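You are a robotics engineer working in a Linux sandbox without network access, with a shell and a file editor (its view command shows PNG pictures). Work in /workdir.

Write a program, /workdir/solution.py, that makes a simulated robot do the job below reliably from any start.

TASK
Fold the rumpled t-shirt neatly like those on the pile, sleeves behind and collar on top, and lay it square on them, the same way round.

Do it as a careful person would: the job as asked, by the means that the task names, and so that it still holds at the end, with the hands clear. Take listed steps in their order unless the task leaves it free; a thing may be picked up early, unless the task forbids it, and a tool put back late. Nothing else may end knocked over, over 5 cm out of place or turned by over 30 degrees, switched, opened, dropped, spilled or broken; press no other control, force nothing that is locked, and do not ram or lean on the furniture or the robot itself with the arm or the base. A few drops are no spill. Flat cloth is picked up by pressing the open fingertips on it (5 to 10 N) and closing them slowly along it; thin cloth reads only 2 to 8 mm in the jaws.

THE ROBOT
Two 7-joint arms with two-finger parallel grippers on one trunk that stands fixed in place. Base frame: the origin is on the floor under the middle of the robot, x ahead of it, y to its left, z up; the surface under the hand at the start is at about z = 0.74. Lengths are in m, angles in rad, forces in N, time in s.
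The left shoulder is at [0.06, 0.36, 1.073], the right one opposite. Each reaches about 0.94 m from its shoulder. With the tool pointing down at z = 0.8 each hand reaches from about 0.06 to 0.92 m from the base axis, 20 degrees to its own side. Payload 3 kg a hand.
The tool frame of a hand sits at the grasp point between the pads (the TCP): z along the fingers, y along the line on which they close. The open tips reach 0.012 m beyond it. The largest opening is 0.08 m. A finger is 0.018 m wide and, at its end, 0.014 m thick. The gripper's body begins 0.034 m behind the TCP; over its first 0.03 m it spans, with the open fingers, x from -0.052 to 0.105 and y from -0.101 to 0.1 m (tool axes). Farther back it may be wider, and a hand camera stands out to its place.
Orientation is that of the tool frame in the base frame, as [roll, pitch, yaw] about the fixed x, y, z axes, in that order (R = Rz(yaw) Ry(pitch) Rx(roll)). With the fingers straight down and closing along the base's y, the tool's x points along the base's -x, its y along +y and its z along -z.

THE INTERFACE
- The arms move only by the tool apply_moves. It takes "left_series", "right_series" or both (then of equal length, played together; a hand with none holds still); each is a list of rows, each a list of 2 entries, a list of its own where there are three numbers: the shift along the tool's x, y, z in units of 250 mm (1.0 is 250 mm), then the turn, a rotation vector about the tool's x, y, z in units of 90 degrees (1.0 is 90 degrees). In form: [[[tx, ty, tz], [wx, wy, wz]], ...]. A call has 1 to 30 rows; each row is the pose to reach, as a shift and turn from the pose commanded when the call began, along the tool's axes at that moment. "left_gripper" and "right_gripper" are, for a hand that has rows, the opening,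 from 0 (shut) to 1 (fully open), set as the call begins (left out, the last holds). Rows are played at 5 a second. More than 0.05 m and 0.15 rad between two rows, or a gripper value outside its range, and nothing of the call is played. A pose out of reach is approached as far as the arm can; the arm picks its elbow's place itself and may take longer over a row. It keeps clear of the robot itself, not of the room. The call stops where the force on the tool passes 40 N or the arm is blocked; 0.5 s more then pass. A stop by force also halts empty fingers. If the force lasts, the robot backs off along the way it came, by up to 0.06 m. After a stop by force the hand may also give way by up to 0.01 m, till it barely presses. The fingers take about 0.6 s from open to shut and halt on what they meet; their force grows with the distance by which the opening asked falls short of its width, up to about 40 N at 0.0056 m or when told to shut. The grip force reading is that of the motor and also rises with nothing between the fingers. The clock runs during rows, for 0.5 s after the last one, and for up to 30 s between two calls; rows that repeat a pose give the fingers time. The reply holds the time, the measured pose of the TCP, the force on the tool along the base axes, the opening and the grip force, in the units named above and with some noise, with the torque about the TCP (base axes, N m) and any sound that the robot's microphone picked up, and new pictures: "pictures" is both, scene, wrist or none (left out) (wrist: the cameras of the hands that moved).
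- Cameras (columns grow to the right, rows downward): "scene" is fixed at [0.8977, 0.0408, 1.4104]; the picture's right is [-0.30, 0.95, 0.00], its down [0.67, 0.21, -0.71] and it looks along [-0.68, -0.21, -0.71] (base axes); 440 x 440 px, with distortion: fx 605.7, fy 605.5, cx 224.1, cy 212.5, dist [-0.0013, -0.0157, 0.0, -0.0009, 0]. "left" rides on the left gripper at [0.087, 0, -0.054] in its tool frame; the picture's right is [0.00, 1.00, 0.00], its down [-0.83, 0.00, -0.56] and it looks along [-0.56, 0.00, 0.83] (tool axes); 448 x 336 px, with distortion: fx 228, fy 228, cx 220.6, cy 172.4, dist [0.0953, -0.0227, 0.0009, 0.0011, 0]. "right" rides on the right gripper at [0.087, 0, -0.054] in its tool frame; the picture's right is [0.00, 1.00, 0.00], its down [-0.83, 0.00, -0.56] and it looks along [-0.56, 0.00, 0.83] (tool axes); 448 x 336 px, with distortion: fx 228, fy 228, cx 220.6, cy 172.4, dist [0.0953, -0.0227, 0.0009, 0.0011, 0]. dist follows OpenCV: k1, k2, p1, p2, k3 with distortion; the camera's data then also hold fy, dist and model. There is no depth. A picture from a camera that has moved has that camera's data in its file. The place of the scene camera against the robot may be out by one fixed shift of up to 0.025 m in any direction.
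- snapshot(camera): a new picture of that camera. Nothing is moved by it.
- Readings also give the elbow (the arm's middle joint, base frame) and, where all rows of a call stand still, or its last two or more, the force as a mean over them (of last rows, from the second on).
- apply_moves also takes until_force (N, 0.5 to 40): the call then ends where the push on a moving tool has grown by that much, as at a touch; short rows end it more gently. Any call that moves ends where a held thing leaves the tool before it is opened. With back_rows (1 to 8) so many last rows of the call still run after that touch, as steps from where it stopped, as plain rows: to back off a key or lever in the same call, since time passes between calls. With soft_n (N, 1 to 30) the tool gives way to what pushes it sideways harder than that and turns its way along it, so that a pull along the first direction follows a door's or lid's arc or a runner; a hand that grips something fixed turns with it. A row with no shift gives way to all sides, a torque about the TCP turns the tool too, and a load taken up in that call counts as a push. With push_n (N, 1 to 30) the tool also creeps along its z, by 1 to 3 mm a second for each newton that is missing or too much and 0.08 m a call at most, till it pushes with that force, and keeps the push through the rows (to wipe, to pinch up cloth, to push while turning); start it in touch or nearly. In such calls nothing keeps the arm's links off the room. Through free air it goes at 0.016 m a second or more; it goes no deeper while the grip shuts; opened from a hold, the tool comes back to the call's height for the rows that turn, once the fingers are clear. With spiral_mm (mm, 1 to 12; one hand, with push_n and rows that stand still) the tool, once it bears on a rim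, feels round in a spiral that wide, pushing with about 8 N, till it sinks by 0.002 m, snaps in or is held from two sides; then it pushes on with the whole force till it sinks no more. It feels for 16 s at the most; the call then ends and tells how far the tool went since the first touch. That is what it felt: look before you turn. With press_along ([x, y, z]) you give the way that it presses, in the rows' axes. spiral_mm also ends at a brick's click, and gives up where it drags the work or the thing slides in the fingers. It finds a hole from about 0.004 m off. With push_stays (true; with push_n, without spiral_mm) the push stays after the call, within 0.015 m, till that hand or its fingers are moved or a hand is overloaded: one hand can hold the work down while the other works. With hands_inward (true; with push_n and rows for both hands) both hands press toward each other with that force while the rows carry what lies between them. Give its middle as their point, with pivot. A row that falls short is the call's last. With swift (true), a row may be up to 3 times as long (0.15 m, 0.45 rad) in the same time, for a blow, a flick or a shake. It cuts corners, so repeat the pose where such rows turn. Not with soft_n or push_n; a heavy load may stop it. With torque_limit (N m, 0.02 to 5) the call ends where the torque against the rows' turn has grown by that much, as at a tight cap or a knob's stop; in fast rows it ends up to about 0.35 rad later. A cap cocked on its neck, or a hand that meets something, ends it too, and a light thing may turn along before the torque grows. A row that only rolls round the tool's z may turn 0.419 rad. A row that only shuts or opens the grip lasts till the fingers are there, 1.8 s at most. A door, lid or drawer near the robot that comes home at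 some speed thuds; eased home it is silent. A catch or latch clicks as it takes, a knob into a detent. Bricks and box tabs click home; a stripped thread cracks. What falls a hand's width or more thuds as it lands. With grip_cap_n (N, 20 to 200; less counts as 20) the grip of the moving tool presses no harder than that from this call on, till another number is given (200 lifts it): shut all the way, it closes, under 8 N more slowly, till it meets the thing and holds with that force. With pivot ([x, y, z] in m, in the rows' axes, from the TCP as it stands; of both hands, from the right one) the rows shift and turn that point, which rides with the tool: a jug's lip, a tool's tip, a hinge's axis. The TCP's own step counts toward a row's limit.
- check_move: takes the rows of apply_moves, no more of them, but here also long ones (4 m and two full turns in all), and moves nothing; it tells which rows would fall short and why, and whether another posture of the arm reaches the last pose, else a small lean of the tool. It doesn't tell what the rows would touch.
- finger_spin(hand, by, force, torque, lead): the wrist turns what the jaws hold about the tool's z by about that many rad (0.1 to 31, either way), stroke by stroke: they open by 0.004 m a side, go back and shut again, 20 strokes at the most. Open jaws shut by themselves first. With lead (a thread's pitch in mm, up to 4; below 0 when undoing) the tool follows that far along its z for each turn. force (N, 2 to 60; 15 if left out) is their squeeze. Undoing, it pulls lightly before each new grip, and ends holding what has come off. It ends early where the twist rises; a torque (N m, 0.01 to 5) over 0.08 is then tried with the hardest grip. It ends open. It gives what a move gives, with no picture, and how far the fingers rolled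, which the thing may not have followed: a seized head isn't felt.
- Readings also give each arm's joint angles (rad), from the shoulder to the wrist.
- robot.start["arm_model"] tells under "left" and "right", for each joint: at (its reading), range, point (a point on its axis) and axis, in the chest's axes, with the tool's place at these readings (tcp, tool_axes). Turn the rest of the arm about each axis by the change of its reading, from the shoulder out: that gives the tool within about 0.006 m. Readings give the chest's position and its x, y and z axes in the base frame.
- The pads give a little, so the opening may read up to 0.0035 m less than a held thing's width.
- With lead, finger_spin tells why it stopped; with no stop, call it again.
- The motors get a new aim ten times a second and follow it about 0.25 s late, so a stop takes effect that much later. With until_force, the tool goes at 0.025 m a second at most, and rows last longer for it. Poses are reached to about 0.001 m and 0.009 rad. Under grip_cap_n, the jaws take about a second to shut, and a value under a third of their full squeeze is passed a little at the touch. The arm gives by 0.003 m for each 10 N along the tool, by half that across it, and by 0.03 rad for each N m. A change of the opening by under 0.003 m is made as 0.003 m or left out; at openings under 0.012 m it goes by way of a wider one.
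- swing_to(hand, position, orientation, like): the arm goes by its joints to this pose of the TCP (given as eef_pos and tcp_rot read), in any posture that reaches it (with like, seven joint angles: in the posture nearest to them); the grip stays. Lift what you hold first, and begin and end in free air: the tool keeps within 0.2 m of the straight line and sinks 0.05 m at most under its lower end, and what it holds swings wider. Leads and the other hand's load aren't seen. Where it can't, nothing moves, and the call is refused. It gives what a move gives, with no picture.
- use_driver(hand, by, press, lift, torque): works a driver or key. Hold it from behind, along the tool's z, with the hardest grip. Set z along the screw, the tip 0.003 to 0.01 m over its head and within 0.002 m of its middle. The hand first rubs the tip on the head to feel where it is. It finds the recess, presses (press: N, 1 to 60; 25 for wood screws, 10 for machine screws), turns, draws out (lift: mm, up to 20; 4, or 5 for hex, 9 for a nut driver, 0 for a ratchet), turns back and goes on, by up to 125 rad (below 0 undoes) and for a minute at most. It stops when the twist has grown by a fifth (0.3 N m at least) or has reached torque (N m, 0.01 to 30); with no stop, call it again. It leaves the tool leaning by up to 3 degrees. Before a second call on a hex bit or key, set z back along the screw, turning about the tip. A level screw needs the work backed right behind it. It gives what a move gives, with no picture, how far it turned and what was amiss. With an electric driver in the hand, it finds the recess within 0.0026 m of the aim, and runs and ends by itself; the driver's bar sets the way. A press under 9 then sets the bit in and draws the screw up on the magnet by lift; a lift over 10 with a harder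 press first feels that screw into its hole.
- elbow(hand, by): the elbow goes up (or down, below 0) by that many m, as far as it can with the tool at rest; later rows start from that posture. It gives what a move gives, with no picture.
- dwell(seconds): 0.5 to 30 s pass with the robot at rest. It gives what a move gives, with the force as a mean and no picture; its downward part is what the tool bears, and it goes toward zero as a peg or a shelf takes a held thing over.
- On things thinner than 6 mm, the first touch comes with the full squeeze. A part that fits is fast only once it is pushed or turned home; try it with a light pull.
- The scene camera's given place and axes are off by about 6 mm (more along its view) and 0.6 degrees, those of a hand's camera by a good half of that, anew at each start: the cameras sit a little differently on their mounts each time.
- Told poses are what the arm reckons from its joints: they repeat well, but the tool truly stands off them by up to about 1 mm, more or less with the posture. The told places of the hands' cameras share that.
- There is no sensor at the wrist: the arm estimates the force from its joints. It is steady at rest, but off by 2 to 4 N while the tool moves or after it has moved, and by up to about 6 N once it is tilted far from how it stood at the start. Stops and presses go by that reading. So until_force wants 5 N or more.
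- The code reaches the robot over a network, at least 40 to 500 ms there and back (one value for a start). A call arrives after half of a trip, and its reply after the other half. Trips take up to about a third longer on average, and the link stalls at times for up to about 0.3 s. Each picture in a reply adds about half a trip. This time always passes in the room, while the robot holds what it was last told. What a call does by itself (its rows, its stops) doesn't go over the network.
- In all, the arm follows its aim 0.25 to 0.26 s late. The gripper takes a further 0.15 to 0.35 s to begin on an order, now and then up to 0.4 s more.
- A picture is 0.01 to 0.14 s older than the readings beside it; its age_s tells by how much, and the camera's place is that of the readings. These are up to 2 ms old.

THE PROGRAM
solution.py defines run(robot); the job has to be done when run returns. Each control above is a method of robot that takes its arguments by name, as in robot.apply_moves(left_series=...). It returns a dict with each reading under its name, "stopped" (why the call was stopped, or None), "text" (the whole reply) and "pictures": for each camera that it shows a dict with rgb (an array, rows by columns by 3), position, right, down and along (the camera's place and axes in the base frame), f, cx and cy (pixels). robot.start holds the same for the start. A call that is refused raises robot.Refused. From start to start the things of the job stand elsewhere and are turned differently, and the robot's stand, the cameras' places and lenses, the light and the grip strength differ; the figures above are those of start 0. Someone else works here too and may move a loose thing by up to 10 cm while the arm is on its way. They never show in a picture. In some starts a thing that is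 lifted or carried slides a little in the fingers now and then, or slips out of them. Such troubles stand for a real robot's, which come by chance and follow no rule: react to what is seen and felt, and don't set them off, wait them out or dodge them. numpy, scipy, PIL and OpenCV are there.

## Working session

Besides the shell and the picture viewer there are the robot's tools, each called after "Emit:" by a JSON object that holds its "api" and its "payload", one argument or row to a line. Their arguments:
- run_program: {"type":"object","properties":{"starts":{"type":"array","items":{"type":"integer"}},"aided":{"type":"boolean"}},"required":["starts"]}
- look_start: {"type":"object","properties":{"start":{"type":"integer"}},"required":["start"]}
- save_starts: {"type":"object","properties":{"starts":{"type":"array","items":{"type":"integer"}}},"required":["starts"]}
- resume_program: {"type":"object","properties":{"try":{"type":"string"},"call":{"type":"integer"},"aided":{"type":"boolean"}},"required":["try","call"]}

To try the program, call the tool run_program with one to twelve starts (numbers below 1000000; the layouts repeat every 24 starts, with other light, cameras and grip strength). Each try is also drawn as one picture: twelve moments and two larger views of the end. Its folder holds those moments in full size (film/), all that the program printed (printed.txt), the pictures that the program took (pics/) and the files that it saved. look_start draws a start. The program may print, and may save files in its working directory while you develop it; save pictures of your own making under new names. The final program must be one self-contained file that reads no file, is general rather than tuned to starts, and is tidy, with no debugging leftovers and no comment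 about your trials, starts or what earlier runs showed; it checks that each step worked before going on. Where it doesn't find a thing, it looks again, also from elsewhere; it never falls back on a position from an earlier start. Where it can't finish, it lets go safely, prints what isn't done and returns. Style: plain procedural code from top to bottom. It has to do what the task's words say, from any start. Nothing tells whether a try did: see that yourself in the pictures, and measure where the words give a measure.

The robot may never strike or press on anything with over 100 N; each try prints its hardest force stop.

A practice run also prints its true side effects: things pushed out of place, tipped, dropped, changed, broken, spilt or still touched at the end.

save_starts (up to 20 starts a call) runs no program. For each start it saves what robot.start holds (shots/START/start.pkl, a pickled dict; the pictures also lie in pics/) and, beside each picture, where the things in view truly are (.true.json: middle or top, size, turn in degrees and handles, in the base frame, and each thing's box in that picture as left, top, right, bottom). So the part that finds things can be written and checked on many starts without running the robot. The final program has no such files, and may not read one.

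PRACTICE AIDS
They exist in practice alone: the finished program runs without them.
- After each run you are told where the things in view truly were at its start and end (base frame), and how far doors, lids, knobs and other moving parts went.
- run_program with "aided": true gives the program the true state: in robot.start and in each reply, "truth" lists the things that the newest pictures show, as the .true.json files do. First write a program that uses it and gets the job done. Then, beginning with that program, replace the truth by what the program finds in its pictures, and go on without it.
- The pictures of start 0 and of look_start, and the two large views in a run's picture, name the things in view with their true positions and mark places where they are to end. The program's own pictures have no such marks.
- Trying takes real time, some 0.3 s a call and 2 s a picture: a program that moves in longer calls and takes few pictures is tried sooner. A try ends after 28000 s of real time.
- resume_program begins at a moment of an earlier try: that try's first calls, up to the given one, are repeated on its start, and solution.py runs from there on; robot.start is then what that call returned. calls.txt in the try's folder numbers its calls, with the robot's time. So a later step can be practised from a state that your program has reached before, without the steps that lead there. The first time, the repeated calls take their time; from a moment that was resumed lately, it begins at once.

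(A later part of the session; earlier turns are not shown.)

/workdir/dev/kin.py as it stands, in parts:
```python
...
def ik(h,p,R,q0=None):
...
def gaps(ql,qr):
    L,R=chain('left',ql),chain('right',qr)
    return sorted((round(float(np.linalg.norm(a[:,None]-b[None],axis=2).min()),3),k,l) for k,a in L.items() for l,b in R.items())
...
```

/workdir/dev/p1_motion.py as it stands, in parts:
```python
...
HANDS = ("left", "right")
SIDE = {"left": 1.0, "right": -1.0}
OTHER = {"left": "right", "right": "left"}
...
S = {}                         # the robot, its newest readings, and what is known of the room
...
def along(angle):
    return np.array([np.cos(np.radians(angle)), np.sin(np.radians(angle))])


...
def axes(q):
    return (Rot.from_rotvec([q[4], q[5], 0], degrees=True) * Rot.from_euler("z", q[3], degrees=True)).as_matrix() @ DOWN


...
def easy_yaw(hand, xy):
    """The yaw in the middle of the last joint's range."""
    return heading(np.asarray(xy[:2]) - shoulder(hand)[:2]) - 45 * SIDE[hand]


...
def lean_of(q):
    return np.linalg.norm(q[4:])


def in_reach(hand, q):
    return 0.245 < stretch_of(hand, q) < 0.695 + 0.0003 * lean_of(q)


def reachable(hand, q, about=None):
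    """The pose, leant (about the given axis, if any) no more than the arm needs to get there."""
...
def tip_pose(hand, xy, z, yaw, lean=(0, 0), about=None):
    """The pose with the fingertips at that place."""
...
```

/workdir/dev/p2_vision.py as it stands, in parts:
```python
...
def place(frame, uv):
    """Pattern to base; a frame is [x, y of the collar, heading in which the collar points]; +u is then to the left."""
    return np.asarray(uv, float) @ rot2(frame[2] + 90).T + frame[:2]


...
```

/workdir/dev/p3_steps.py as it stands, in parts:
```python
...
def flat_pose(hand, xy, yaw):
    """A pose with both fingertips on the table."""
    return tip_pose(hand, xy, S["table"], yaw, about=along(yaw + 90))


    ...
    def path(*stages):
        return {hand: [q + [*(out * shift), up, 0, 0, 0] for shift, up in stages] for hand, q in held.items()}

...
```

```bash
cd /workdir; cat dev/kin.py; cat dev/mock.py; cat dev/seq.sh; cat dev/show.py; cat dev/endshow.py; cat dev/planshow.py
```

```text
import pickle, numpy as np
from scipy.spatial.transform import Rotation as Rot
M=pickle.load(open('/workdir/shots/0/start.pkl','rb'))['arm_model']; CH=np.array([0,0,1.073])
def rod(a,t):
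    K=np.array([[0,-a[2],a[1]],[a[2],0,-a[0]],[-a[1],a[0],0]]); return np.eye(3)+np.sin(t)*K+(1-np.cos(t))*K@K
def fk(h,q):
    m=M[h]; R=np.eye(3); t=np.zeros(3); P=[];A=[]
    for i in range(7):
        a=np.array(m['axis'][i]); a/=np.linalg.norm(a); p=np.array(m['point'][i])
        P.append(R@p+t+CH); A.append(R@a)
        Ri=rod(a,q[i]-m['at'][i]); t=t+R@(p-Ri@p); R=R@Ri
    return np.array(P),np.array(A),R@np.array(m['tcp'])+t+CH,R@np.array(m['tool_axes']).T
def ik(h,p,R,q0=None):
    sd=1 if h=='left' else -1
    az=-sd*np.arctan2(p[1]-.36*sd,p[0]-.06)
    q=np.array([az,.3,0,2,0,.8,-.785]) if q0 is None else np.array(q0)
    if q0 is None:
        yaw=np.arctan2(-R[1,0],-R[0,0]); e=-sd*az-sd*np.pi/4; q[6]+=sd*((yaw-e+np.pi)%(2*np.pi)-np.pi)
    q[2]=0
    for _ in range(40):
        P,A,t,Rt=fk(h,q); e=np.r_[p-t,0.3*Rot.from_matrix(R@Rt.T).as_rotvec()]
        if np.linalg.norm(e)<1e-3: break
        J=np.vstack([np.cross(A,t-P).T,0.3*A.T]); J[:,2]=0
        d=J.T@np.linalg.solve(J@J.T+1e-4*np.eye(6),e); q+=d*min(1,.4/abs(d).max()); q[3]=max(q[3],.5)
    return q
def chain(h,q):
    P,A,t,R=fk(h,q); z=R[:,2]
    seg={'upper':(P[1],P[2]),'fore':(P[3],P[4]),'wrist':(P[4],t-.207*z),'flange':(t-.26*z,t-.1*z),
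         'hand':(t-.06*z-.07*R[:,1],t-.06*z+.07*R[:,1]),'cam':(t-.06*z,t-.06*z+.08*R[:,0])}
    return {k:a+(b-a)*np.linspace(0,1,12)[:,None] for k,(a,b) in seg.items()}
def gaps(ql,qr):
    L,R=chain('left',ql),chain('right',qr)
    return sorted((round(float(np.linalg.norm(a[:,None]-b[None],axis=2).min()),3),k,l) for k,a in L.items() for l,b in R.items())
if __name__=='__main__':
    import glob,re
    for f in sorted(glob.glob('/workdir/runs/0[12][089]_*/log.txt')):
        seen=set()
        for l in open(f):
            if 'SHORT' in l and ('40 N' not in l or 'other arm' in l) and '[[' in l:
                q=eval(l[l.rindex('[['):]); g=gaps(*q)
                if g[0] in seen or g[0][0]>.25: continue
                seen.add(g[0]); print(f.split('/')[-2][:3]+f.split('start')[1][:2],l.split()[0],l.split()[1][:14],'LIM' if max(abs(q[0][0]),abs(q[1][0]),abs(q[0][2]))>2.84 else '','HIT' if '40 N' in l else '',g[:2])
import sys, os, pickle, inspect, glob, numpy as np, cv2
os.makedirs('/workdir/tmp/mock',exist_ok=True); os.chdir('/workdir/tmp/mock')
G={}; exec(open('/workdir/solution.py').read(),G)
from scipy.spatial.transform import Rotation as Rot
PILES={0:(.487,-.442),1:(.587,-.442),3:(.487,-.342),4:(.437,-.242),5:(.537,-.292),6:(.537,-.192),11:(.437,-.192),13:(.587,-.342),14:(.537,-.392),17:(.437,-.492),18:(.637,-.392)}
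place,PAT,S=G['place'],G['PATTERN'],G['S']
PRINT=np.array([[-.05,.07],[.05,.07],[.05,.19],[-.05,.19]])
class Robot:
    class Refused(Exception): pass
    def __init__(s,k):
        s.start=pickle.load(open(f'/workdir/shots/{k}/start.pkl','rb')); s.pile=np.array(PILES[k]); s.t=0; s.msgs=[]
        s.p={h:np.array(s.start[h+'_eef_pos']) for h in G['HANDS']}; s.R={h:Rot.from_euler('xyz',s.start[h+'_tcp_rot']).as_matrix() for h in G['HANDS']}
        s.g={h:1 for h in G['HANDS']}; a=np.linspace(0,6.28,30); s.shirt=s.pile+[0.04,0.39]+0.11*np.c_[np.cos(a),np.sin(a)]; s.pr=None; s.onpile=False; s.lean=0
    def apply_moves(s,**k):
        who=[f.function for f in inspect.stack()[1:8]]; stopped=None; fz=0
        for h in G['HANDS']:
            if h+'_series' not in k: continue
            rows=k[h+'_series']; assert 1<=len(rows)<=30; n=len(rows); p0,R0=s.p[h],s.R[h]; s.g[h]=k.get(h+'_gripper',s.g[h]); assert 0<=s.g[h]<=1
            for t,w in rows:
                p=p0+R0@np.array(t)*.25; R=R0@Rot.from_rotvec(np.array(w)*np.pi/2).as_matrix()
                if np.linalg.norm(p-s.p[h])>.05 or Rot.from_matrix(s.R[h].T@R).magnitude()>.15: s.msgs.append(f'ROWLIMIT {who}')
                z=R[:,2]; c=p-.207*z-G['shoulder'](h); st=np.hypot(c@z,np.linalg.norm(c-(c@z)*z)-.088)
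                if not .215<st<.719: s.msgs.append(f'REACH {h} {st:.3f} {np.round(p,2)} {[w for w in who if w not in ("play","go","move","through","job","run")][:2]}')
                floor=.815 if abs(p[:2]-s.pile).max()<.08 else .752
                if p[2]<floor: p[2]=floor; fz=6
                s.p[h],s.R[h]=p,R
        s.t+=n*.2+1
        r=dict(stopped=stopped,clock=s.t,text='')
        for h in G['HANDS']: r.update({h+'_eef_pos':s.p[h].tolist(),h+'_tcp_rot':Rot.from_matrix(s.R[h]).as_euler('xyz').tolist(),h+'_ft_force':[0,0,fz],h+'_width':max(.003,.08*s.g[h]),h+'_grasp_force':40,h+'_elbow':[0,0,0],h+'_joint angles':[0]})
        L={f.function:f.frame.f_locals for f in inspect.stack()[1:9]}
        if 'draw_out' in who and 'untangle' in who:
            h=L['draw_out']['hand']; sd=G['SIDE'][h]; s.shirt=s.p[h][:2]+np.array([[0,0],[.06,-.3*sd],[0,-(.36 if h=='right' else .46)*sd],[-.06,-.3*sd]]); s.pr=None
        if 'let_go' in who:
            l,rr=s.p['left'][:2],s.p['right'][:2]
            def by(A,B,poly,pr):
                f=np.array([0,0,G['heading'](l-rr)-G['heading'](np.subtract(A,B))-90]); f[:2]=(l+rr)/2-place(f,(np.array(A)+B)/2)
                s.f=f; s.shirt=place(f,poly); s.pr=place(f,PRINT) if pr else None
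            if 'lay' in who and 'untangle' in who:
                by([.145,.42],[-.23,.12],np.array([p for p in PAT if p[1]<.12+(.23+p[0])*.8+.03]),True)
            elif 'lay' in who:
                n=L['spread']['name']
                if n=='side': by([.225,.12],[.125,.417],PAT,True)
                elif n=='hem': by([.125,.417],[-.125,.417],PAT,True)
                else: by([.15,.07],[-.15,.07],PAT,True)
            elif 'tuck' in who:
                sd=L['tuck']['s']; uv=G['unplace'](s.f,s.shirt); uv=G['resample'](uv)[0]; uv[:,0]=sd*np.minimum(sd*uv[:,0],G['fold_line'](uv[:,1])+.002); s.f[:2]=place(s.f,[sd*L['tuck']['drag'],0]); s.shirt=place(s.f,uv); s.pr=place(s.f,PRINT)
            elif 'lay_on_pile' in who: s.shirt=None; s.pr=None
        return r
    def swing_to(s,hand,position,orientation,like):
        s.p[hand]=np.array(position); s.R[hand]=Rot.from_euler('xyz',orientation).as_matrix(); s.t+=2.5
        return s.apply_moves(**{hand+'_series':[[[0,0,0],[0,0,0]]]})
    def snapshot(s,camera):
        R=s.R[camera]; pic=dict(s.start['pictures'][camera]); pic.update(position=s.p[camera]+R@[.087,0,-.054],right=R@[0,1,0],down=R@[-.829,0,-.559],along=R@[-.559,0,.829],dist=[0]*5)
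        im=np.full((336,448,3),50,np.uint8)
        def poly(xy,z,col):
            d=np.c_[xy,np.full(len(xy),z)]-pic['position']; w=np.maximum(d@pic['along'],.02)
            cv2.fillPoly(im,[np.round(np.c_[d@pic['right']/w*pic['f']+pic['cx'],d@pic['down']/w*pic['fy']+pic['cy']]).astype(np.int32)],col)
        poly(s.pile+[[-.23,-.18],[.47,-.18],[.47,1.2],[-.23,1.2]],.74,(200,200,200))
        if s.shirt is not None: poly(s.shirt,.744,(30,120,120))
        if s.pr is not None: poly(s.pr,.744,(230,230,220))
        pf=np.array([s.pile[0]+.1145,s.pile[1],0])
        poly(place(pf,[[-.09,.013],[.09,.013],[.09,.229],[-.09,.229]]),.795,(30,120,120)); poly(place(pf,PRINT),.8,(230,230,220))
        pic['rgb']=im; return dict(pictures={camera:pic})
for k in (map(int,sys.argv[1].split(',')) if len(sys.argv)>1 else PILES):
    if os.path.exists('log.txt'): os.remove('log.txt')
    S.clear(); r=Robot(k); G['run'](r); L=open('log.txt').read().split('\n')
    print(k,'t',round(r.t),[l for l in L if l[:2]=='==' or l[:5] in('TROUB','FATAL','first','span ')]); print('   ',*list(dict.fromkeys(r.msgs))[:5],sep='\n    ') if r.msgs else 0
    if any('Traceback' in l for l in L): print('\n'.join(L[-12:]))
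for d in $(ls -d runs/$1_* | sort -t t -k3 -n); do echo "${d##*start}: $(grep '^==\|^TROUB\|^length\|^FATAL\|^Trace\|^REFUS' $d/log.txt | sed 's/== //; s/length //; s/TROUBLE \(.\{0,22\}\).*/T(\1)/; s/REFUSED.*/REFUSED/' | tr '\n' ' ') $(grep -c SHORT $d/log.txt)S"; done
import sys, glob, re
exec(''.join(open(f'/workdir/dev/{f}').read() for f in ('p1_motion.py','p2_vision.py')))
import pickle
sys.path.insert(0,'/workdir/dev'); from mont import mont
def tile(f, size=(0.56,0.64), px=200, z=None, marks=False):
    d=pickle.load(open(f,'rb')); pic=d['pic']; st=d['S']; name=f.split('/')[-1][:-4]
    if re.search('pinch|over|hang|down|raw',name): 
        im=cv2.resize(pic['rgb'],(int(px*size[1]/size[0]),px),interpolation=cv2.INTER_AREA)
    else:
        onpile=re.search('end|pile',name)
        top=map_of(pic, z or (0.81 if onpile else 0.744))
        c=st['pile']['middle'] if onpile and 'pile' in st else place(st['bench'],[0,0.22]) if 'bench' in st else np.array([0.55,-0.3])
        u=to_px(c).astype(int)+200; top=np.pad(top,((200,200),(200,200),(0,0))); a,b=int(size[0]/RES/2),int(size[1]/RES/2)
        im=cv2.resize(top[u[1]-a:u[1]+a,u[0]-b:u[0]+b],(int(px*size[1]/size[0]),px),interpolation=cv2.INTER_AREA if px<2*a else cv2.INTER_CUBIC)
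    im=np.clip(im*(200/max(np.percentile(im,80),60)),0,255).astype(np.uint8)[:,:,::-1].copy()
    cv2.putText(im,f.split('start')[-1].split('/')[0]+' '+name,(2,12),0,0.42,(0,0,255),1)
    return im
if __name__=='__main__':
    run,pat,cols,px=sys.argv[1],sys.argv[2],int(sys.argv[3]),int(sys.argv[4])
    size=tuple(map(float,sys.argv[6].split(','))) if len(sys.argv)>6 else (0.56,0.64)
    dirs=[glob.glob(f'/workdir/runs/{run}_start{s}')[0] for s in sys.argv[5].split(',')] if len(sys.argv)>5 and sys.argv[5] else sorted(glob.glob(f'/workdir/runs/{run}_*'),key=lambda d:int(re.findall(r'\d+',d.split('start')[-1])[0]))
    ims=[]
    for d in dirs:
        fs=[f for f in sorted(glob.glob(d+'/*.pkl')) if re.search(pat,f.split('/')[-1])]
        row=[tile(f,size,px) for f in fs]
        if cols>0:
            while len(row)%cols: row.append(np.zeros_like(row[0]))
        ims+=row
    mont(ims,'/workdir/tmp/m.png',abs(cols),px)
import sys,glob,pickle,re
args=sys.argv[1:]; sys.argv=['x']
exec(open('/workdir/dev/show.py').read().split("if __name__")[0])
exec(open('/workdir/dev/p3_steps.py').read())
ims=[]
def corners(d):
    for t in d['truth'] or []:
        if 'folded' not in t['name'] and 'shirt' in t['name']:
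            return t
for run in args[0].split(','):
  for dd in sorted(glob.glob(f'/workdir/runs/{run}_*'),key=lambda d:int(re.findall(r'\d+',d.split('start')[-1])[0])):
    for f in sorted(glob.glob(dd+'/*_end_*.pkl')):
        d=pickle.load(open(f,'rb')); S.update(d['S']); pf=pile_frame()
        top=map_of(d['pic'],S['pile']['top']+0.015)
        k=3; c=to_px(S['pile']['middle']).astype(int)
        im=cv2.resize(top[c[1]-75:c[1]+75,c[0]-72:c[0]+72],None,fx=k,fy=k,interpolation=cv2.INTER_CUBIC)
        im=np.clip(im*(235/max(np.percentile(im,85),60)),0,255).astype(np.uint8)[:,:,::-1].copy()
        P=lambda xy:((to_px(xy)-c+[72,75]+0.5)*k).astype(np.int32)
        cv2.polylines(im,[P(place(pf,[[-.0945,0],[.0945,0],[.0945,FOLDED],[-.0945,FOLDED]]))],True,(0,0,255),1)
        cv2.putText(im,dd.split('/')[-1].replace('start',''),(2,22),0,0.8,(0,0,255),2)
        ims.append(cv2.resize(im,None,fx=int(args[2])/450,fy=int(args[2])/450,interpolation=cv2.INTER_AREA))
        if len(args)>3:
            for g in sorted(glob.glob(dd+'/*.pkl')):
                if re.search('hang|end',g):
                    t=corners(pickle.load(open(g,'rb')))
                    if t:
                        key=[k for k in t if 'corner' in k][0]
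                        pts=np.array(t[key]); print(g.split('runs/')[1][:-4],[(*np.round(unplace(pf,p[:2])*1000).astype(int).tolist(),int(p[2]*1000)) for p in pts])
            print('   ',[l.strip()[-130:] for l in open(dd+'/log.txt') if l.startswith('strip')][-1:])
mont(ims,'/workdir/tmp/m.png',int(args[1]),int(args[2]))
import sys,glob,re,pickle,time
args=sys.argv[1:]; sys.argv=['x']
exec(open('/workdir/dev/show.py').read().split("if __name__")[0])
exec(open('/workdir/dev/p3_steps.py').read())
exec(open('/workdir/dev/variants.py').read()); V=VARIANTS[0]
LOG=[]
def log(*a): LOG.append(' '.join(map(str,a)))
class Stop(Exception): pass
def move(*a,**k): pass
def travel(*a): pass
def picture(*a): return p['pic']
def above_things(h): return 0
def pinch(poses,*a): raise Stop(poses)
ims=[]
for item in args[1].split(','):
    s,ns=item.split(':'); d=f'/workdir/runs/{args[0]}_start{s}'
    for n in ns.split('+'):
        f=glob.glob(f'{d}/{int(n):02d}_*.pkl')[0]
        p=pickle.load(open(f,'rb')); S.update(p['S']); top=map_of(p['pic'],0.744)
        view=look('left',[0.5,0]); o=view['outline']; fit=fit_pattern(o)
        up=shows_print(view,fit)
        im=top[:,:,::-1].copy()
        for q,off in zip(to_px(place(fit['frame'],EDGE)).astype(int),fit['off']): cv2.circle(im,tuple(map(int,q)),1,(0,255,0) if off<0.01 else (0,0,255),-1)
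        for k,(xy,c) in corner_spots(o,fit,up).items(): cv2.line(im,*[tuple(map(int,to_px(xy+t*along(c)))) for t in (-.02,.02)],(255,0,255),2)
        done=[]
        try: spread(view,fit,up,done)
        except Stop as e:
            for h,q in e.args[0].items():
                cv2.polylines(im,[to_px(body(q)[:,:2]).astype(np.int32)],True,(0,140,255) if h=='left' else (255,100,0),1)
                for t in (-.02,.02): cv2.circle(im,tuple(map(int,to_px(q[:2]+TIP*axes(q)[:2,2]+t*along(q[3]+90)))),3,(0,255,255),-1)
        except Trouble as e: done=[str(e)]
        c=to_px(o.mean(0)).astype(int)+200; im=np.pad(im,((200,200),(200,200),(0,0)))[c[1]-170:c[1]+170,c[0]-180:c[0]+180]
        px=int(args[3]) if len(args)>3 else 230
        im=cv2.resize(im,(px*18//17,px),interpolation=cv2.INTER_AREA)
        cv2.putText(im,f"{s}:{n} s{fit['score']:.2f} c{fit['cover']:.2f} {'up' if up else 'dn'} {done[0]}",(2,12),0,0.42,(0,0,255),1)
        ims.append(im)
mont(ims,'/workdir/tmp/m.png',int(args[2]),px)
```

```bash
cd /workdir; bash dev/seq.sh 020; for s in 4 13 11; do echo "-- $s"; grep -E "flat\?|edge|strip|first|end uv|TROUBLE|bench" runs/020_start$s/log.txt | cut -c1-420; done; python3 dev/endshow.py 020 4 330 v
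```

```text
0: untangle REFUSED T(an arm fell short) untangle 0.136 T(the other hand cannot ) untangle REFUSED T(an arm fell short) untangle 0.18 0.437 untangle 0.42 0.445 untangle 0.413 0.411 0.463 untangle 0.432 shoulders  2S
1: untangle T(an arm fell short) untangle 0.327 0.379 0.449 untangle 0.389 0.4 0.473 untangle 0.467 shoulders hem  2S
3: untangle T(stopped in row 6 (left) untangle 0.35 0.439 untangle REFUSED T(an arm fell short) untangle 0.375 0.465 untangle 0.387 0.422 0.475 shoulders  4S
4: untangle T(stopped in row 6 (left) untangle T(no hand can get at the) untangle 0.28 0.441 untangle 0.436 shoulders fold T(the sides did not fold) untangle 0.394 0.406 0.431 shoulders hem  2S
5: untangle T(stopped in row 7 (left) untangle T(no hand can get at the) untangle REFUSED T(an arm fell short) untangle 0.401 0.429 untangle 0.429 untangle 0.373 0.382 0.43 untangle T(an arm fell short) untangle T(no hand can get at the) untangle T(stopped in row 7 (left) untangle 0.352 0.449  8S
6: untangle 0.365 0.464 untangle 0.391 0.453 untangle 0.359 0.448 untangle 0.401 0.465 untangle T(the fingers caught no ) untangle 0.426  4S
11: untangle 0.347 0.375 0.398 0.458 untangle 0.406 0.473 shoulders fold REFUSED  2S
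13: untangle T(an arm fell short) untangle T(no hand can get at the) untangle REFUSED T(an arm fell short) untangle 0.314 0.434 shoulders fold T(the first side did not) untangle T(stopped (right hand): ) untangle REFUSED T(an arm fell short) untangle T(an arm fell short) untangle 0.412 0.455 untangle 0.402 0.448  8S
14: untangle REFUSED T(an arm fell short) untangle 0.138 T(the other hand cannot ) untangle T(an arm fell short) untangle 0.439 untangle 0.386 0.441 untangle T(stopped in row 1 (left) untangle T(the fingers caught no ) untangle 0.413 0.461 untangle T(an arm fell short) REFUSED untangle 0.443  13S
17: untangle REFUSED T(an arm fell short) untangle 0.162 0.432 untangle T(an arm fell short) untangle 0.419 0.421 0.473 untangle 0.466 untangle 0.303 0.422 0.49  3S
18: untangle 0.352 0.364 0.433 untangle 0.417 0.479 shoulders hem fold REFUSED REFUSED T(an arm fell short) untangle 0.464 untangle 0.457  3S
20: untangle T(an arm fell short) untangle T(no hand can get at the) untangle REFUSED T(an arm fell short) untangle 0.296 0.339 0.399 0.421 0.232 0.228 0.432 untangle 0.475 untangle T(stopped in row 7 (left) untangle REFUSED T(an arm fell short) untangle T(no hand can get at the) untangle T(stopped in row 7 (left) untangle T(no hand can get at the) untangle REFUSED T(an arm fell short)  9S
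-- 4
table 0.7417 near 0.22399999999999987 bench [0.787 0.122 0.   ]
TROUBLE stopped in row 6 (left hand): the arm was blocked (arm near the other arm); the commanded pose is now the measured one
TROUBLE no hand can get at the shirt
flat? [0.769, 0.142, 6.12] 0.002 [0.427, 0.418, 0.408] [0.296, 0.296, 0.298] [0.03, 0.015] 1.044 print at [0.006 0.14 ]
edge [0.0, -0.0, 0.001, 0.002, 0.003, 0.002, 0.003, 0.003, 0.002, 0.001, 0.0, 0.001] [0.774, 0.127, 6.12]
strip [0.778, 0.117, 5.077] neck off 0.009 misfit 0.0035 v [0.001 0.43 ] print at [0.051 0.145] 0.01 [[-62, -62, -63, -64, -64, -64, -64, -66, -69, -70, -72, -73], [78, 79, 79, 77, -47, 75, 74, 74, 75, 76, 76, 75]]
TROUBLE the sides did not fold straight
flat? [0.768, 0.115, 0.875] 0.003 [0.408, 0.396, 0.387] [0.29, 0.288, 0.292] [0.03, 0.023] 0.958 print at [0.003 0.129]
-- 13
table 0.7413 near 0.3599999999999999 bench [0.822      0.01800001 0.        ]
TROUBLE an arm fell short
TROUBLE no hand can get at the shirt
TROUBLE an arm fell short
flat? [0.819, 0.042, 2.601] 0.002 [0.41, 0.416, 0.422] [0.301, 0.299, 0.301] [0.016, 0.031] 1.045 print at [-0.01   0.141]
edge [0.006, 0.003, 0.004, 0.004, 0.121, 0.007, 0.006, 0.003, 0.003, 0.002, 0.001, 0.001] [0.827, 0.025, 2.601]
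TROUBLE the first side did not fold straight
TROUBLE stopped (right hand): the arm was blocked; the commanded pose is now the measured one
TROUBLE an arm fell short
TROUBLE an arm fell short
-- 11
table 0.7412 near 0.21999999999999986 bench [0.787     0.1670917 0.       ]
flat? [0.779, 0.191, 0.892] 0.002 [0.415, 0.413, 0.416] [0.298, 0.296, 0.298] [0.019, 0.03] 1.116 print at [-0.011  0.141]
edge [0.004, 0.004, 0.007, 0.007, 0.015, 0.009, 0.007, 0.005, 0.005, 0.006, 0.004, 0.002] [0.784, 0.176, 0.892]
strip [0.79, 0.183, 1.208] neck off -0.007 misfit 0.0026 v [0.001 0.431] print at [-0.008  0.135] 1.2 [[-75, -73, -74, -73, -73, -72, -72, -71, -70, -72, -71, -66], [76, 74, 75, 74, 72, 71, 70, 70, 71, 69, 70, 71]]
first 0.012
end uv [-0.094  0.017] [0.088 0.233] print off [-0.009 -0.009] 0.94
020_start11/16_hang_r [(-86, 58, 863), (-62, -52, 860), (79, -22, 873), (69, 38, 862)]
020_start11/17_end_r [(-76, 221, 814), (-95, 22, 820), (95, 34, 813), (71, 230, 816)]
    ['0.008  0.135] 1.2 [[-75, -73, -74, -73, -73, -72, -72, -71, -70, -72, -71, -66], [76, 74, 75, 74, 72, 71, 70, 70, 71, 69, 70, 71]]']
```

View /workdir/tmp/m.png

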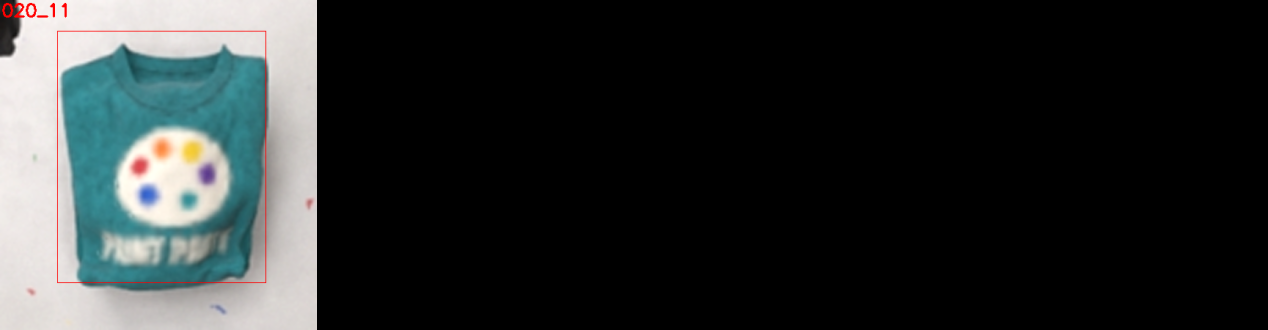

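```bash
cd /workdir; cp tmp/m.png tmp/end11.png; python3 dev/show.py 020 'side' 4 330 4,13,11,18; ls runs/020_start4 | head -40
```

```text
01_survey_r.pkl
02_pile_r.pkl
03_laid_l.pkl
04_laid_l.pkl
05_laid_l.pkl
06_line_r.pkl
07_line_l.pkl
08_laid_l.pkl
09_line_r.pkl
10_laid_l.pkl
11_laid_l.pkl
12_side_l.pkl
13_side_l.pkl
14_laid_l.pkl
15_line_l.pkl
16_line_r.pkl
17_line_l.pkl
18_laid_l.pkl
19_laid_l.pkl
calls.txt
film
film.png
log.txt
pics
printed.txt
solution.py
```

View /workdir/tmp/m.png

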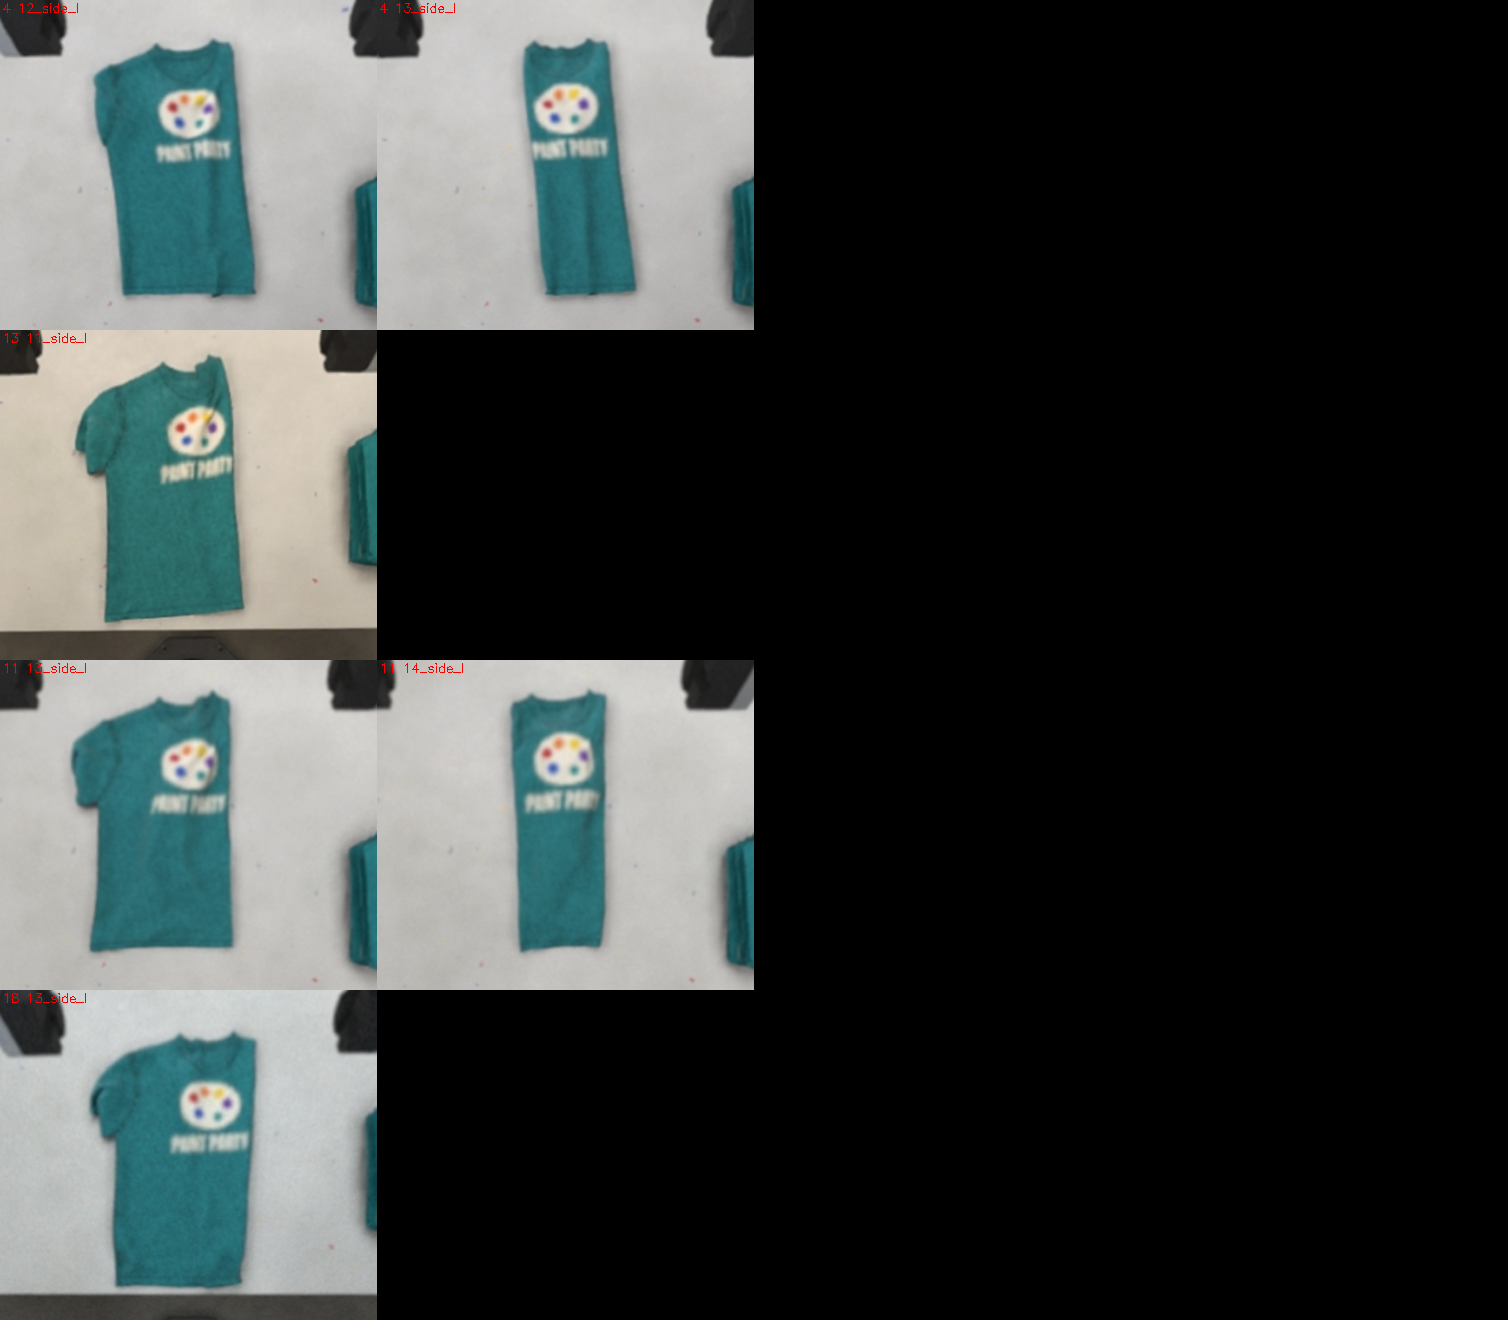

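```bash
cd /workdir; cat > dev/t5.py <<'EOF'
import sys; sys.path.insert(0,'/workdir/dev')
import kin
exec(''.join(open(f'/workdir/dev/{f}').read() for f in ('p1_motion.py','p2_vision.py','p3_steps.py')))
V=dict(line=[0.078,0.078]); S['table']=0.741
def gap(ps):
    q={h:kin.ik(h,ps[h][:3],axes(ps[h])) for h in HANDS}
    return kin.gaps(q['left'],q['right'])[0], q
def tuckgap(frame,s,far):
    ends=place(frame,[[s*.078,0.037],[s*.078,0.41]]); axis=frame[2]
    ps={far:flat_pose(far,ends[0],axis+180),OTHER[far]:flat_pose(OTHER[far],ends[1],axis)}
    out=along(axis+90*s); g=[]
    for sh,up in ((0,0),(-.15,.16)):
        g.append(gap({h:reachable(h,q+[*(out*sh),up,0,0,0]) for h,q in ps.items()})[0][0])
    ok=all(in_reach(h,q) and abs(q[3]-easy_yaw(h,q))<150 for h,q in ps.items())
    return f"{min(g)*1000:.0f}/{lean_of(ps[far]):.0f}{'' if ok else '!'}"
def transfer(frame):
    span=.125; apart=-(8+100*max(0,.15-span))*along(frame[2]); leans={'left':apart,'right':8*along(frame[2])}
    return gap({h:tip_pose(h,place(frame,[SIDE[h]*span/2,.225]),S['table'],frame[2]-90*SIDE[h],leans[h]) for h in HANDS})[0]
for hemx,ys in ((.355,(0,.07,.12,.17)),(.39,(0,.07)),(.44,(0,.07))):
  for y in ys:
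    for th in (-30,-15,0,15,30,40):
        # y is that of the middle; the nearest hem corner at hemx
        mid=np.array([hemx+.216*np.cos(np.radians(th))+.152*abs(np.sin(np.radians(th))),y])
        frame=np.array([*(mid+.216*along(th)),th])
        print(hemx,y,th,' R-line: Lfar',tuckgap(frame,-1,'left'),'Rfar',tuckgap(frame,-1,'right'),'| L-line: Lfar',tuckgap(frame,1,'left'),'Rfar',tuckgap(frame,1,'right'),'| transfer',transfer(frame))
    print()
EOF
python3 dev/t5.py
```

```text
0.355 0 -30  R-line: Lfar 16/26 Rfar 278/0 | L-line: Lfar 25/23 Rfar 241/29 | transfer (0.148, 'cam', 'cam')
0.355 0 -15  R-line: Lfar 61/26 Rfar 220/0 | L-line: Lfar 68/10 Rfar 202/26 | transfer (0.148, 'cam', 'cam')
0.355 0 0  R-line: Lfar 139/16 Rfar 163/0 | L-line: Lfar 163/0 Rfar 139/16 | transfer (0.148, 'cam', 'cam')
0.355 0 15  R-line: Lfar 202/26 Rfar 68/10 | L-line: Lfar 220/0 Rfar 61/26 | transfer (0.148, 'cam', 'cam')
0.355 0 30  R-line: Lfar 241/29 Rfar 25/23 | L-line: Lfar 278/0 Rfar 16/26 | transfer (0.148, 'cam', 'cam')
0.355 0 40  R-line: Lfar 280/20 Rfar 9/28 | L-line: Lfar 313/0 Rfar 13/21 | transfer (0.148, 'cam', 'cam')

0.355 0.07 -30  R-line: Lfar 40/11 Rfar 297/0 | L-line: Lfar 20/13 Rfar 123/67! | transfer (0.148, 'cam', 'cam')
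0.355 0.07 -15  R-line: Lfar 34/11 Rfar 238/0 | L-line: Lfar 65/2 Rfar 121/68 | transfer (0.148, 'cam', 'cam')
0.355 0.07 0  R-line: Lfar 121/3 Rfar 176/1 | L-line: Lfar 153/0 Rfar 176/38 | transfer (0.148, 'cam', 'cam')
0.355 0.07 15  R-line: Lfar 178/11 Rfar 85/22 | L-line: Lfar 202/0 Rfar 97/68 | transfer (0.148, 'cam', 'cam')
0.355 0.07 30  R-line: Lfar 239/11 Rfar 17/47 | L-line: Lfar 259/0 Rfar 10/67! | transfer (0.148, 'cam', 'cam')
0.355 0.07 40  R-line: Lfar 284/4 Rfar 16/68! | L-line: Lfar 294/0 Rfar 7/68! | transfer (0.148, 'cam', 'cam')

0.355 0.12 -30  R-line: Lfar 46/3 Rfar 308/0 | L-line: Lfar 18/7 Rfar 123/67! | transfer (0.148, 'cam', 'cam')
0.355 0.12 -15  R-line: Lfar 24/3 Rfar 247/4 | L-line: Lfar 74/0 Rfar 121/68! | transfer (0.148, 'cam', 'cam')
0.355 0.12 0  R-line: Lfar 106/0 Rfar 183/9 | L-line: Lfar 147/0 Rfar 106/68! | transfer (0.148, 'cam', 'cam')
0.355 0.12 15  R-line: Lfar 163/4 Rfar 111/35 | L-line: Lfar 190/0 Rfar 82/68! | transfer (0.148, 'cam', 'cam')
0.355 0.12 30  R-line: Lfar 227/4 Rfar 19/67! | L-line: Lfar 245/0 Rfar 15/67! | transfer (0.148, 'cam', 'cam')
0.355 0.12 40  R-line: Lfar 272/0 Rfar 8/68! | L-line: Lfar 281/0 Rfar 13/68! | transfer (0.148, 'cam', 'cam')

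0.355 0.17 -30  R-line: Lfar 54/0 Rfar 309/0 | L-line: Lfar 146/3! Rfar 123/67! | transfer (0.148, 'cam', 'cam')
0.355 0.17 -15  R-line: Lfar 31/0 Rfar 246/14 | L-line: Lfar 59/0 Rfar 121/68! | transfer (0.148, 'cam', 'cam')
0.355 0.17 0  R-line: Lfar 91/0 Rfar 192/19 | L-line: Lfar 137/0 Rfar 121/68! | transfer (0.148, 'cam', 'cam')
0.355 0.17 15  R-line: Lfar 146/0 Rfar 113/68 | L-line: Lfar 177/0 Rfar 66/68! | transfer (0.148, 'cam', 'cam')
0.355 0.17 30  R-line: Lfar 211/0 Rfar 86/67! | L-line: Lfar 230/0 Rfar 24/67! | transfer (0.148, 'cam', 'cam')
0.355 0.17 40  R-line: Lfar 253/0 Rfar 8/68! | L-line: Lfar 266/0 Rfar 81/68! | transfer (0.148, 'cam', 'cam')

0.39 0 -30  R-line: Lfar 37/48 Rfar 272/0 | L-line: Lfar 14/43 Rfar 123/67! | transfer (0.148, 'cam', 'cam')
0.39 0 -15  R-line: Lfar 88/46 Rfar 209/0 | L-line: Lfar 54/22 Rfar 164/50 | transfer (0.148, 'cam', 'cam')
0.39 0 0  R-line: Lfar 137/29 Rfar 144/2 | L-line: Lfar 144/2 Rfar 137/29 | transfer (0.148, 'cam', 'cam')
0.39 0 15  R-line: Lfar 164/50 Rfar 54/22 | L-line: Lfar 209/0 Rfar 88/46 | transfer (0.148, 'cam', 'cam')
0.39 0 30  R-line: Lfar 123/67! Rfar 14/43 | L-line: Lfar 272/0 Rfar 37/48 | transfer (0.148, 'cam', 'cam')
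0.39 0 40  R-line: Lfar 118/68! Rfar 5/68 | L-line: Lfar 308/0 Rfar 17/34 | transfer (0.148, 'cam', 'cam')

0.39 0.07 -30  R-line: Lfar 21/21 Rfar 291/0 | L-line: Lfar 12/25 Rfar 123/67! | transfer (0.148, 'cam', 'cam')
0.39 0.07 -15  R-line: Lfar 28/22 Rfar 223/7 | L-line: Lfar 39/12 Rfar 121/68! | transfer (0.148, 'cam', 'cam')
0.39 0.07 0  R-line: Lfar 107/13 Rfar 158/11 | L-line: Lfar 131/0 Rfar 121/68 | transfer (0.148, 'cam', 'cam')
0.39 0.07 15  R-line: Lfar 172/25 Rfar 91/38 | L-line: Lfar 189/0 Rfar 98/68! | transfer (0.148, 'cam', 'cam')
0.39 0.07 30  R-line: Lfar 231/29 Rfar 52/67! | L-line: Lfar 252/0 Rfar 11/67! | transfer (0.148, 'cam', 'cam')
0.39 0.07 40  R-line: Lfar 262/24 Rfar 12/68! | L-line: Lfar 290/0 Rfar 61/68! | transfer (0.148, 'cam', 'cam')

0.44 0 -30  R-line: Lfar 12/67! Rfar 258/5 | L-line: Lfar 10/67! Rfar 123/67! | transfer (0.148, 'cam', 'cam')
0.44 0 -15  R-line: Lfar 77/68! Rfar 188/15 | L-line: Lfar 14/68! Rfar 94/68! | transfer (0.148, 'cam', 'cam')
0.44 0 0  R-line: Lfar 121/68! Rfar 122/17 | L-line: Lfar 122/17 Rfar 121/68! | transfer (0.148, 'cam', 'cam')
0.44 0 15  R-line: Lfar 94/68! Rfar 24/68! | L-line: Lfar 188/15 Rfar 77/68! | transfer (0.148, 'cam', 'cam')
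0.44 0 30  R-line: Lfar 123/67! Rfar 10/67! | L-line: Lfar 258/5 Rfar 45/67! | transfer (0.148, 'cam', 'cam')
0.44 0 40  R-line: Lfar 121/68! Rfar 14/68! | L-line: Lfar 303/0 Rfar 68/68! | transfer (0.148, 'cam', 'cam')

0.44 0.07 -30  R-line: Lfar 7/67! Rfar 232/15 | L-line: Lfar 6/67! Rfar 123/67! | transfer (0.148, 'cam', 'cam')
0.44 0.07 -15  R-line: Lfar 3/68 Rfar 158/27 | L-line: Lfar 19/32 Rfar 121/68! | transfer (0.148, 'cam', 'cam')
0.44 0.07 0  R-line: Lfar 108/34 Rfar 148/29 | L-line: Lfar 102/9 Rfar 80/68! | transfer (0.148, 'cam', 'cam')
0.44 0.07 15  R-line: Lfar 121/68 Rfar 57/68! | L-line: Lfar 168/8 Rfar 51/68! | transfer (0.148, 'hand', 'hand')
0.44 0.07 30  R-line: Lfar 117/67! Rfar 26/67! | L-line: Lfar 242/0 Rfar 72/67! | transfer (0.148, 'cam', 'cam')
0.44 0.07 40  R-line: Lfar 103/68! Rfar 21/68! | L-line: Lfar 284/0 Rfar 20/68! | transfer (0.147, 'hand', 'hand')
```

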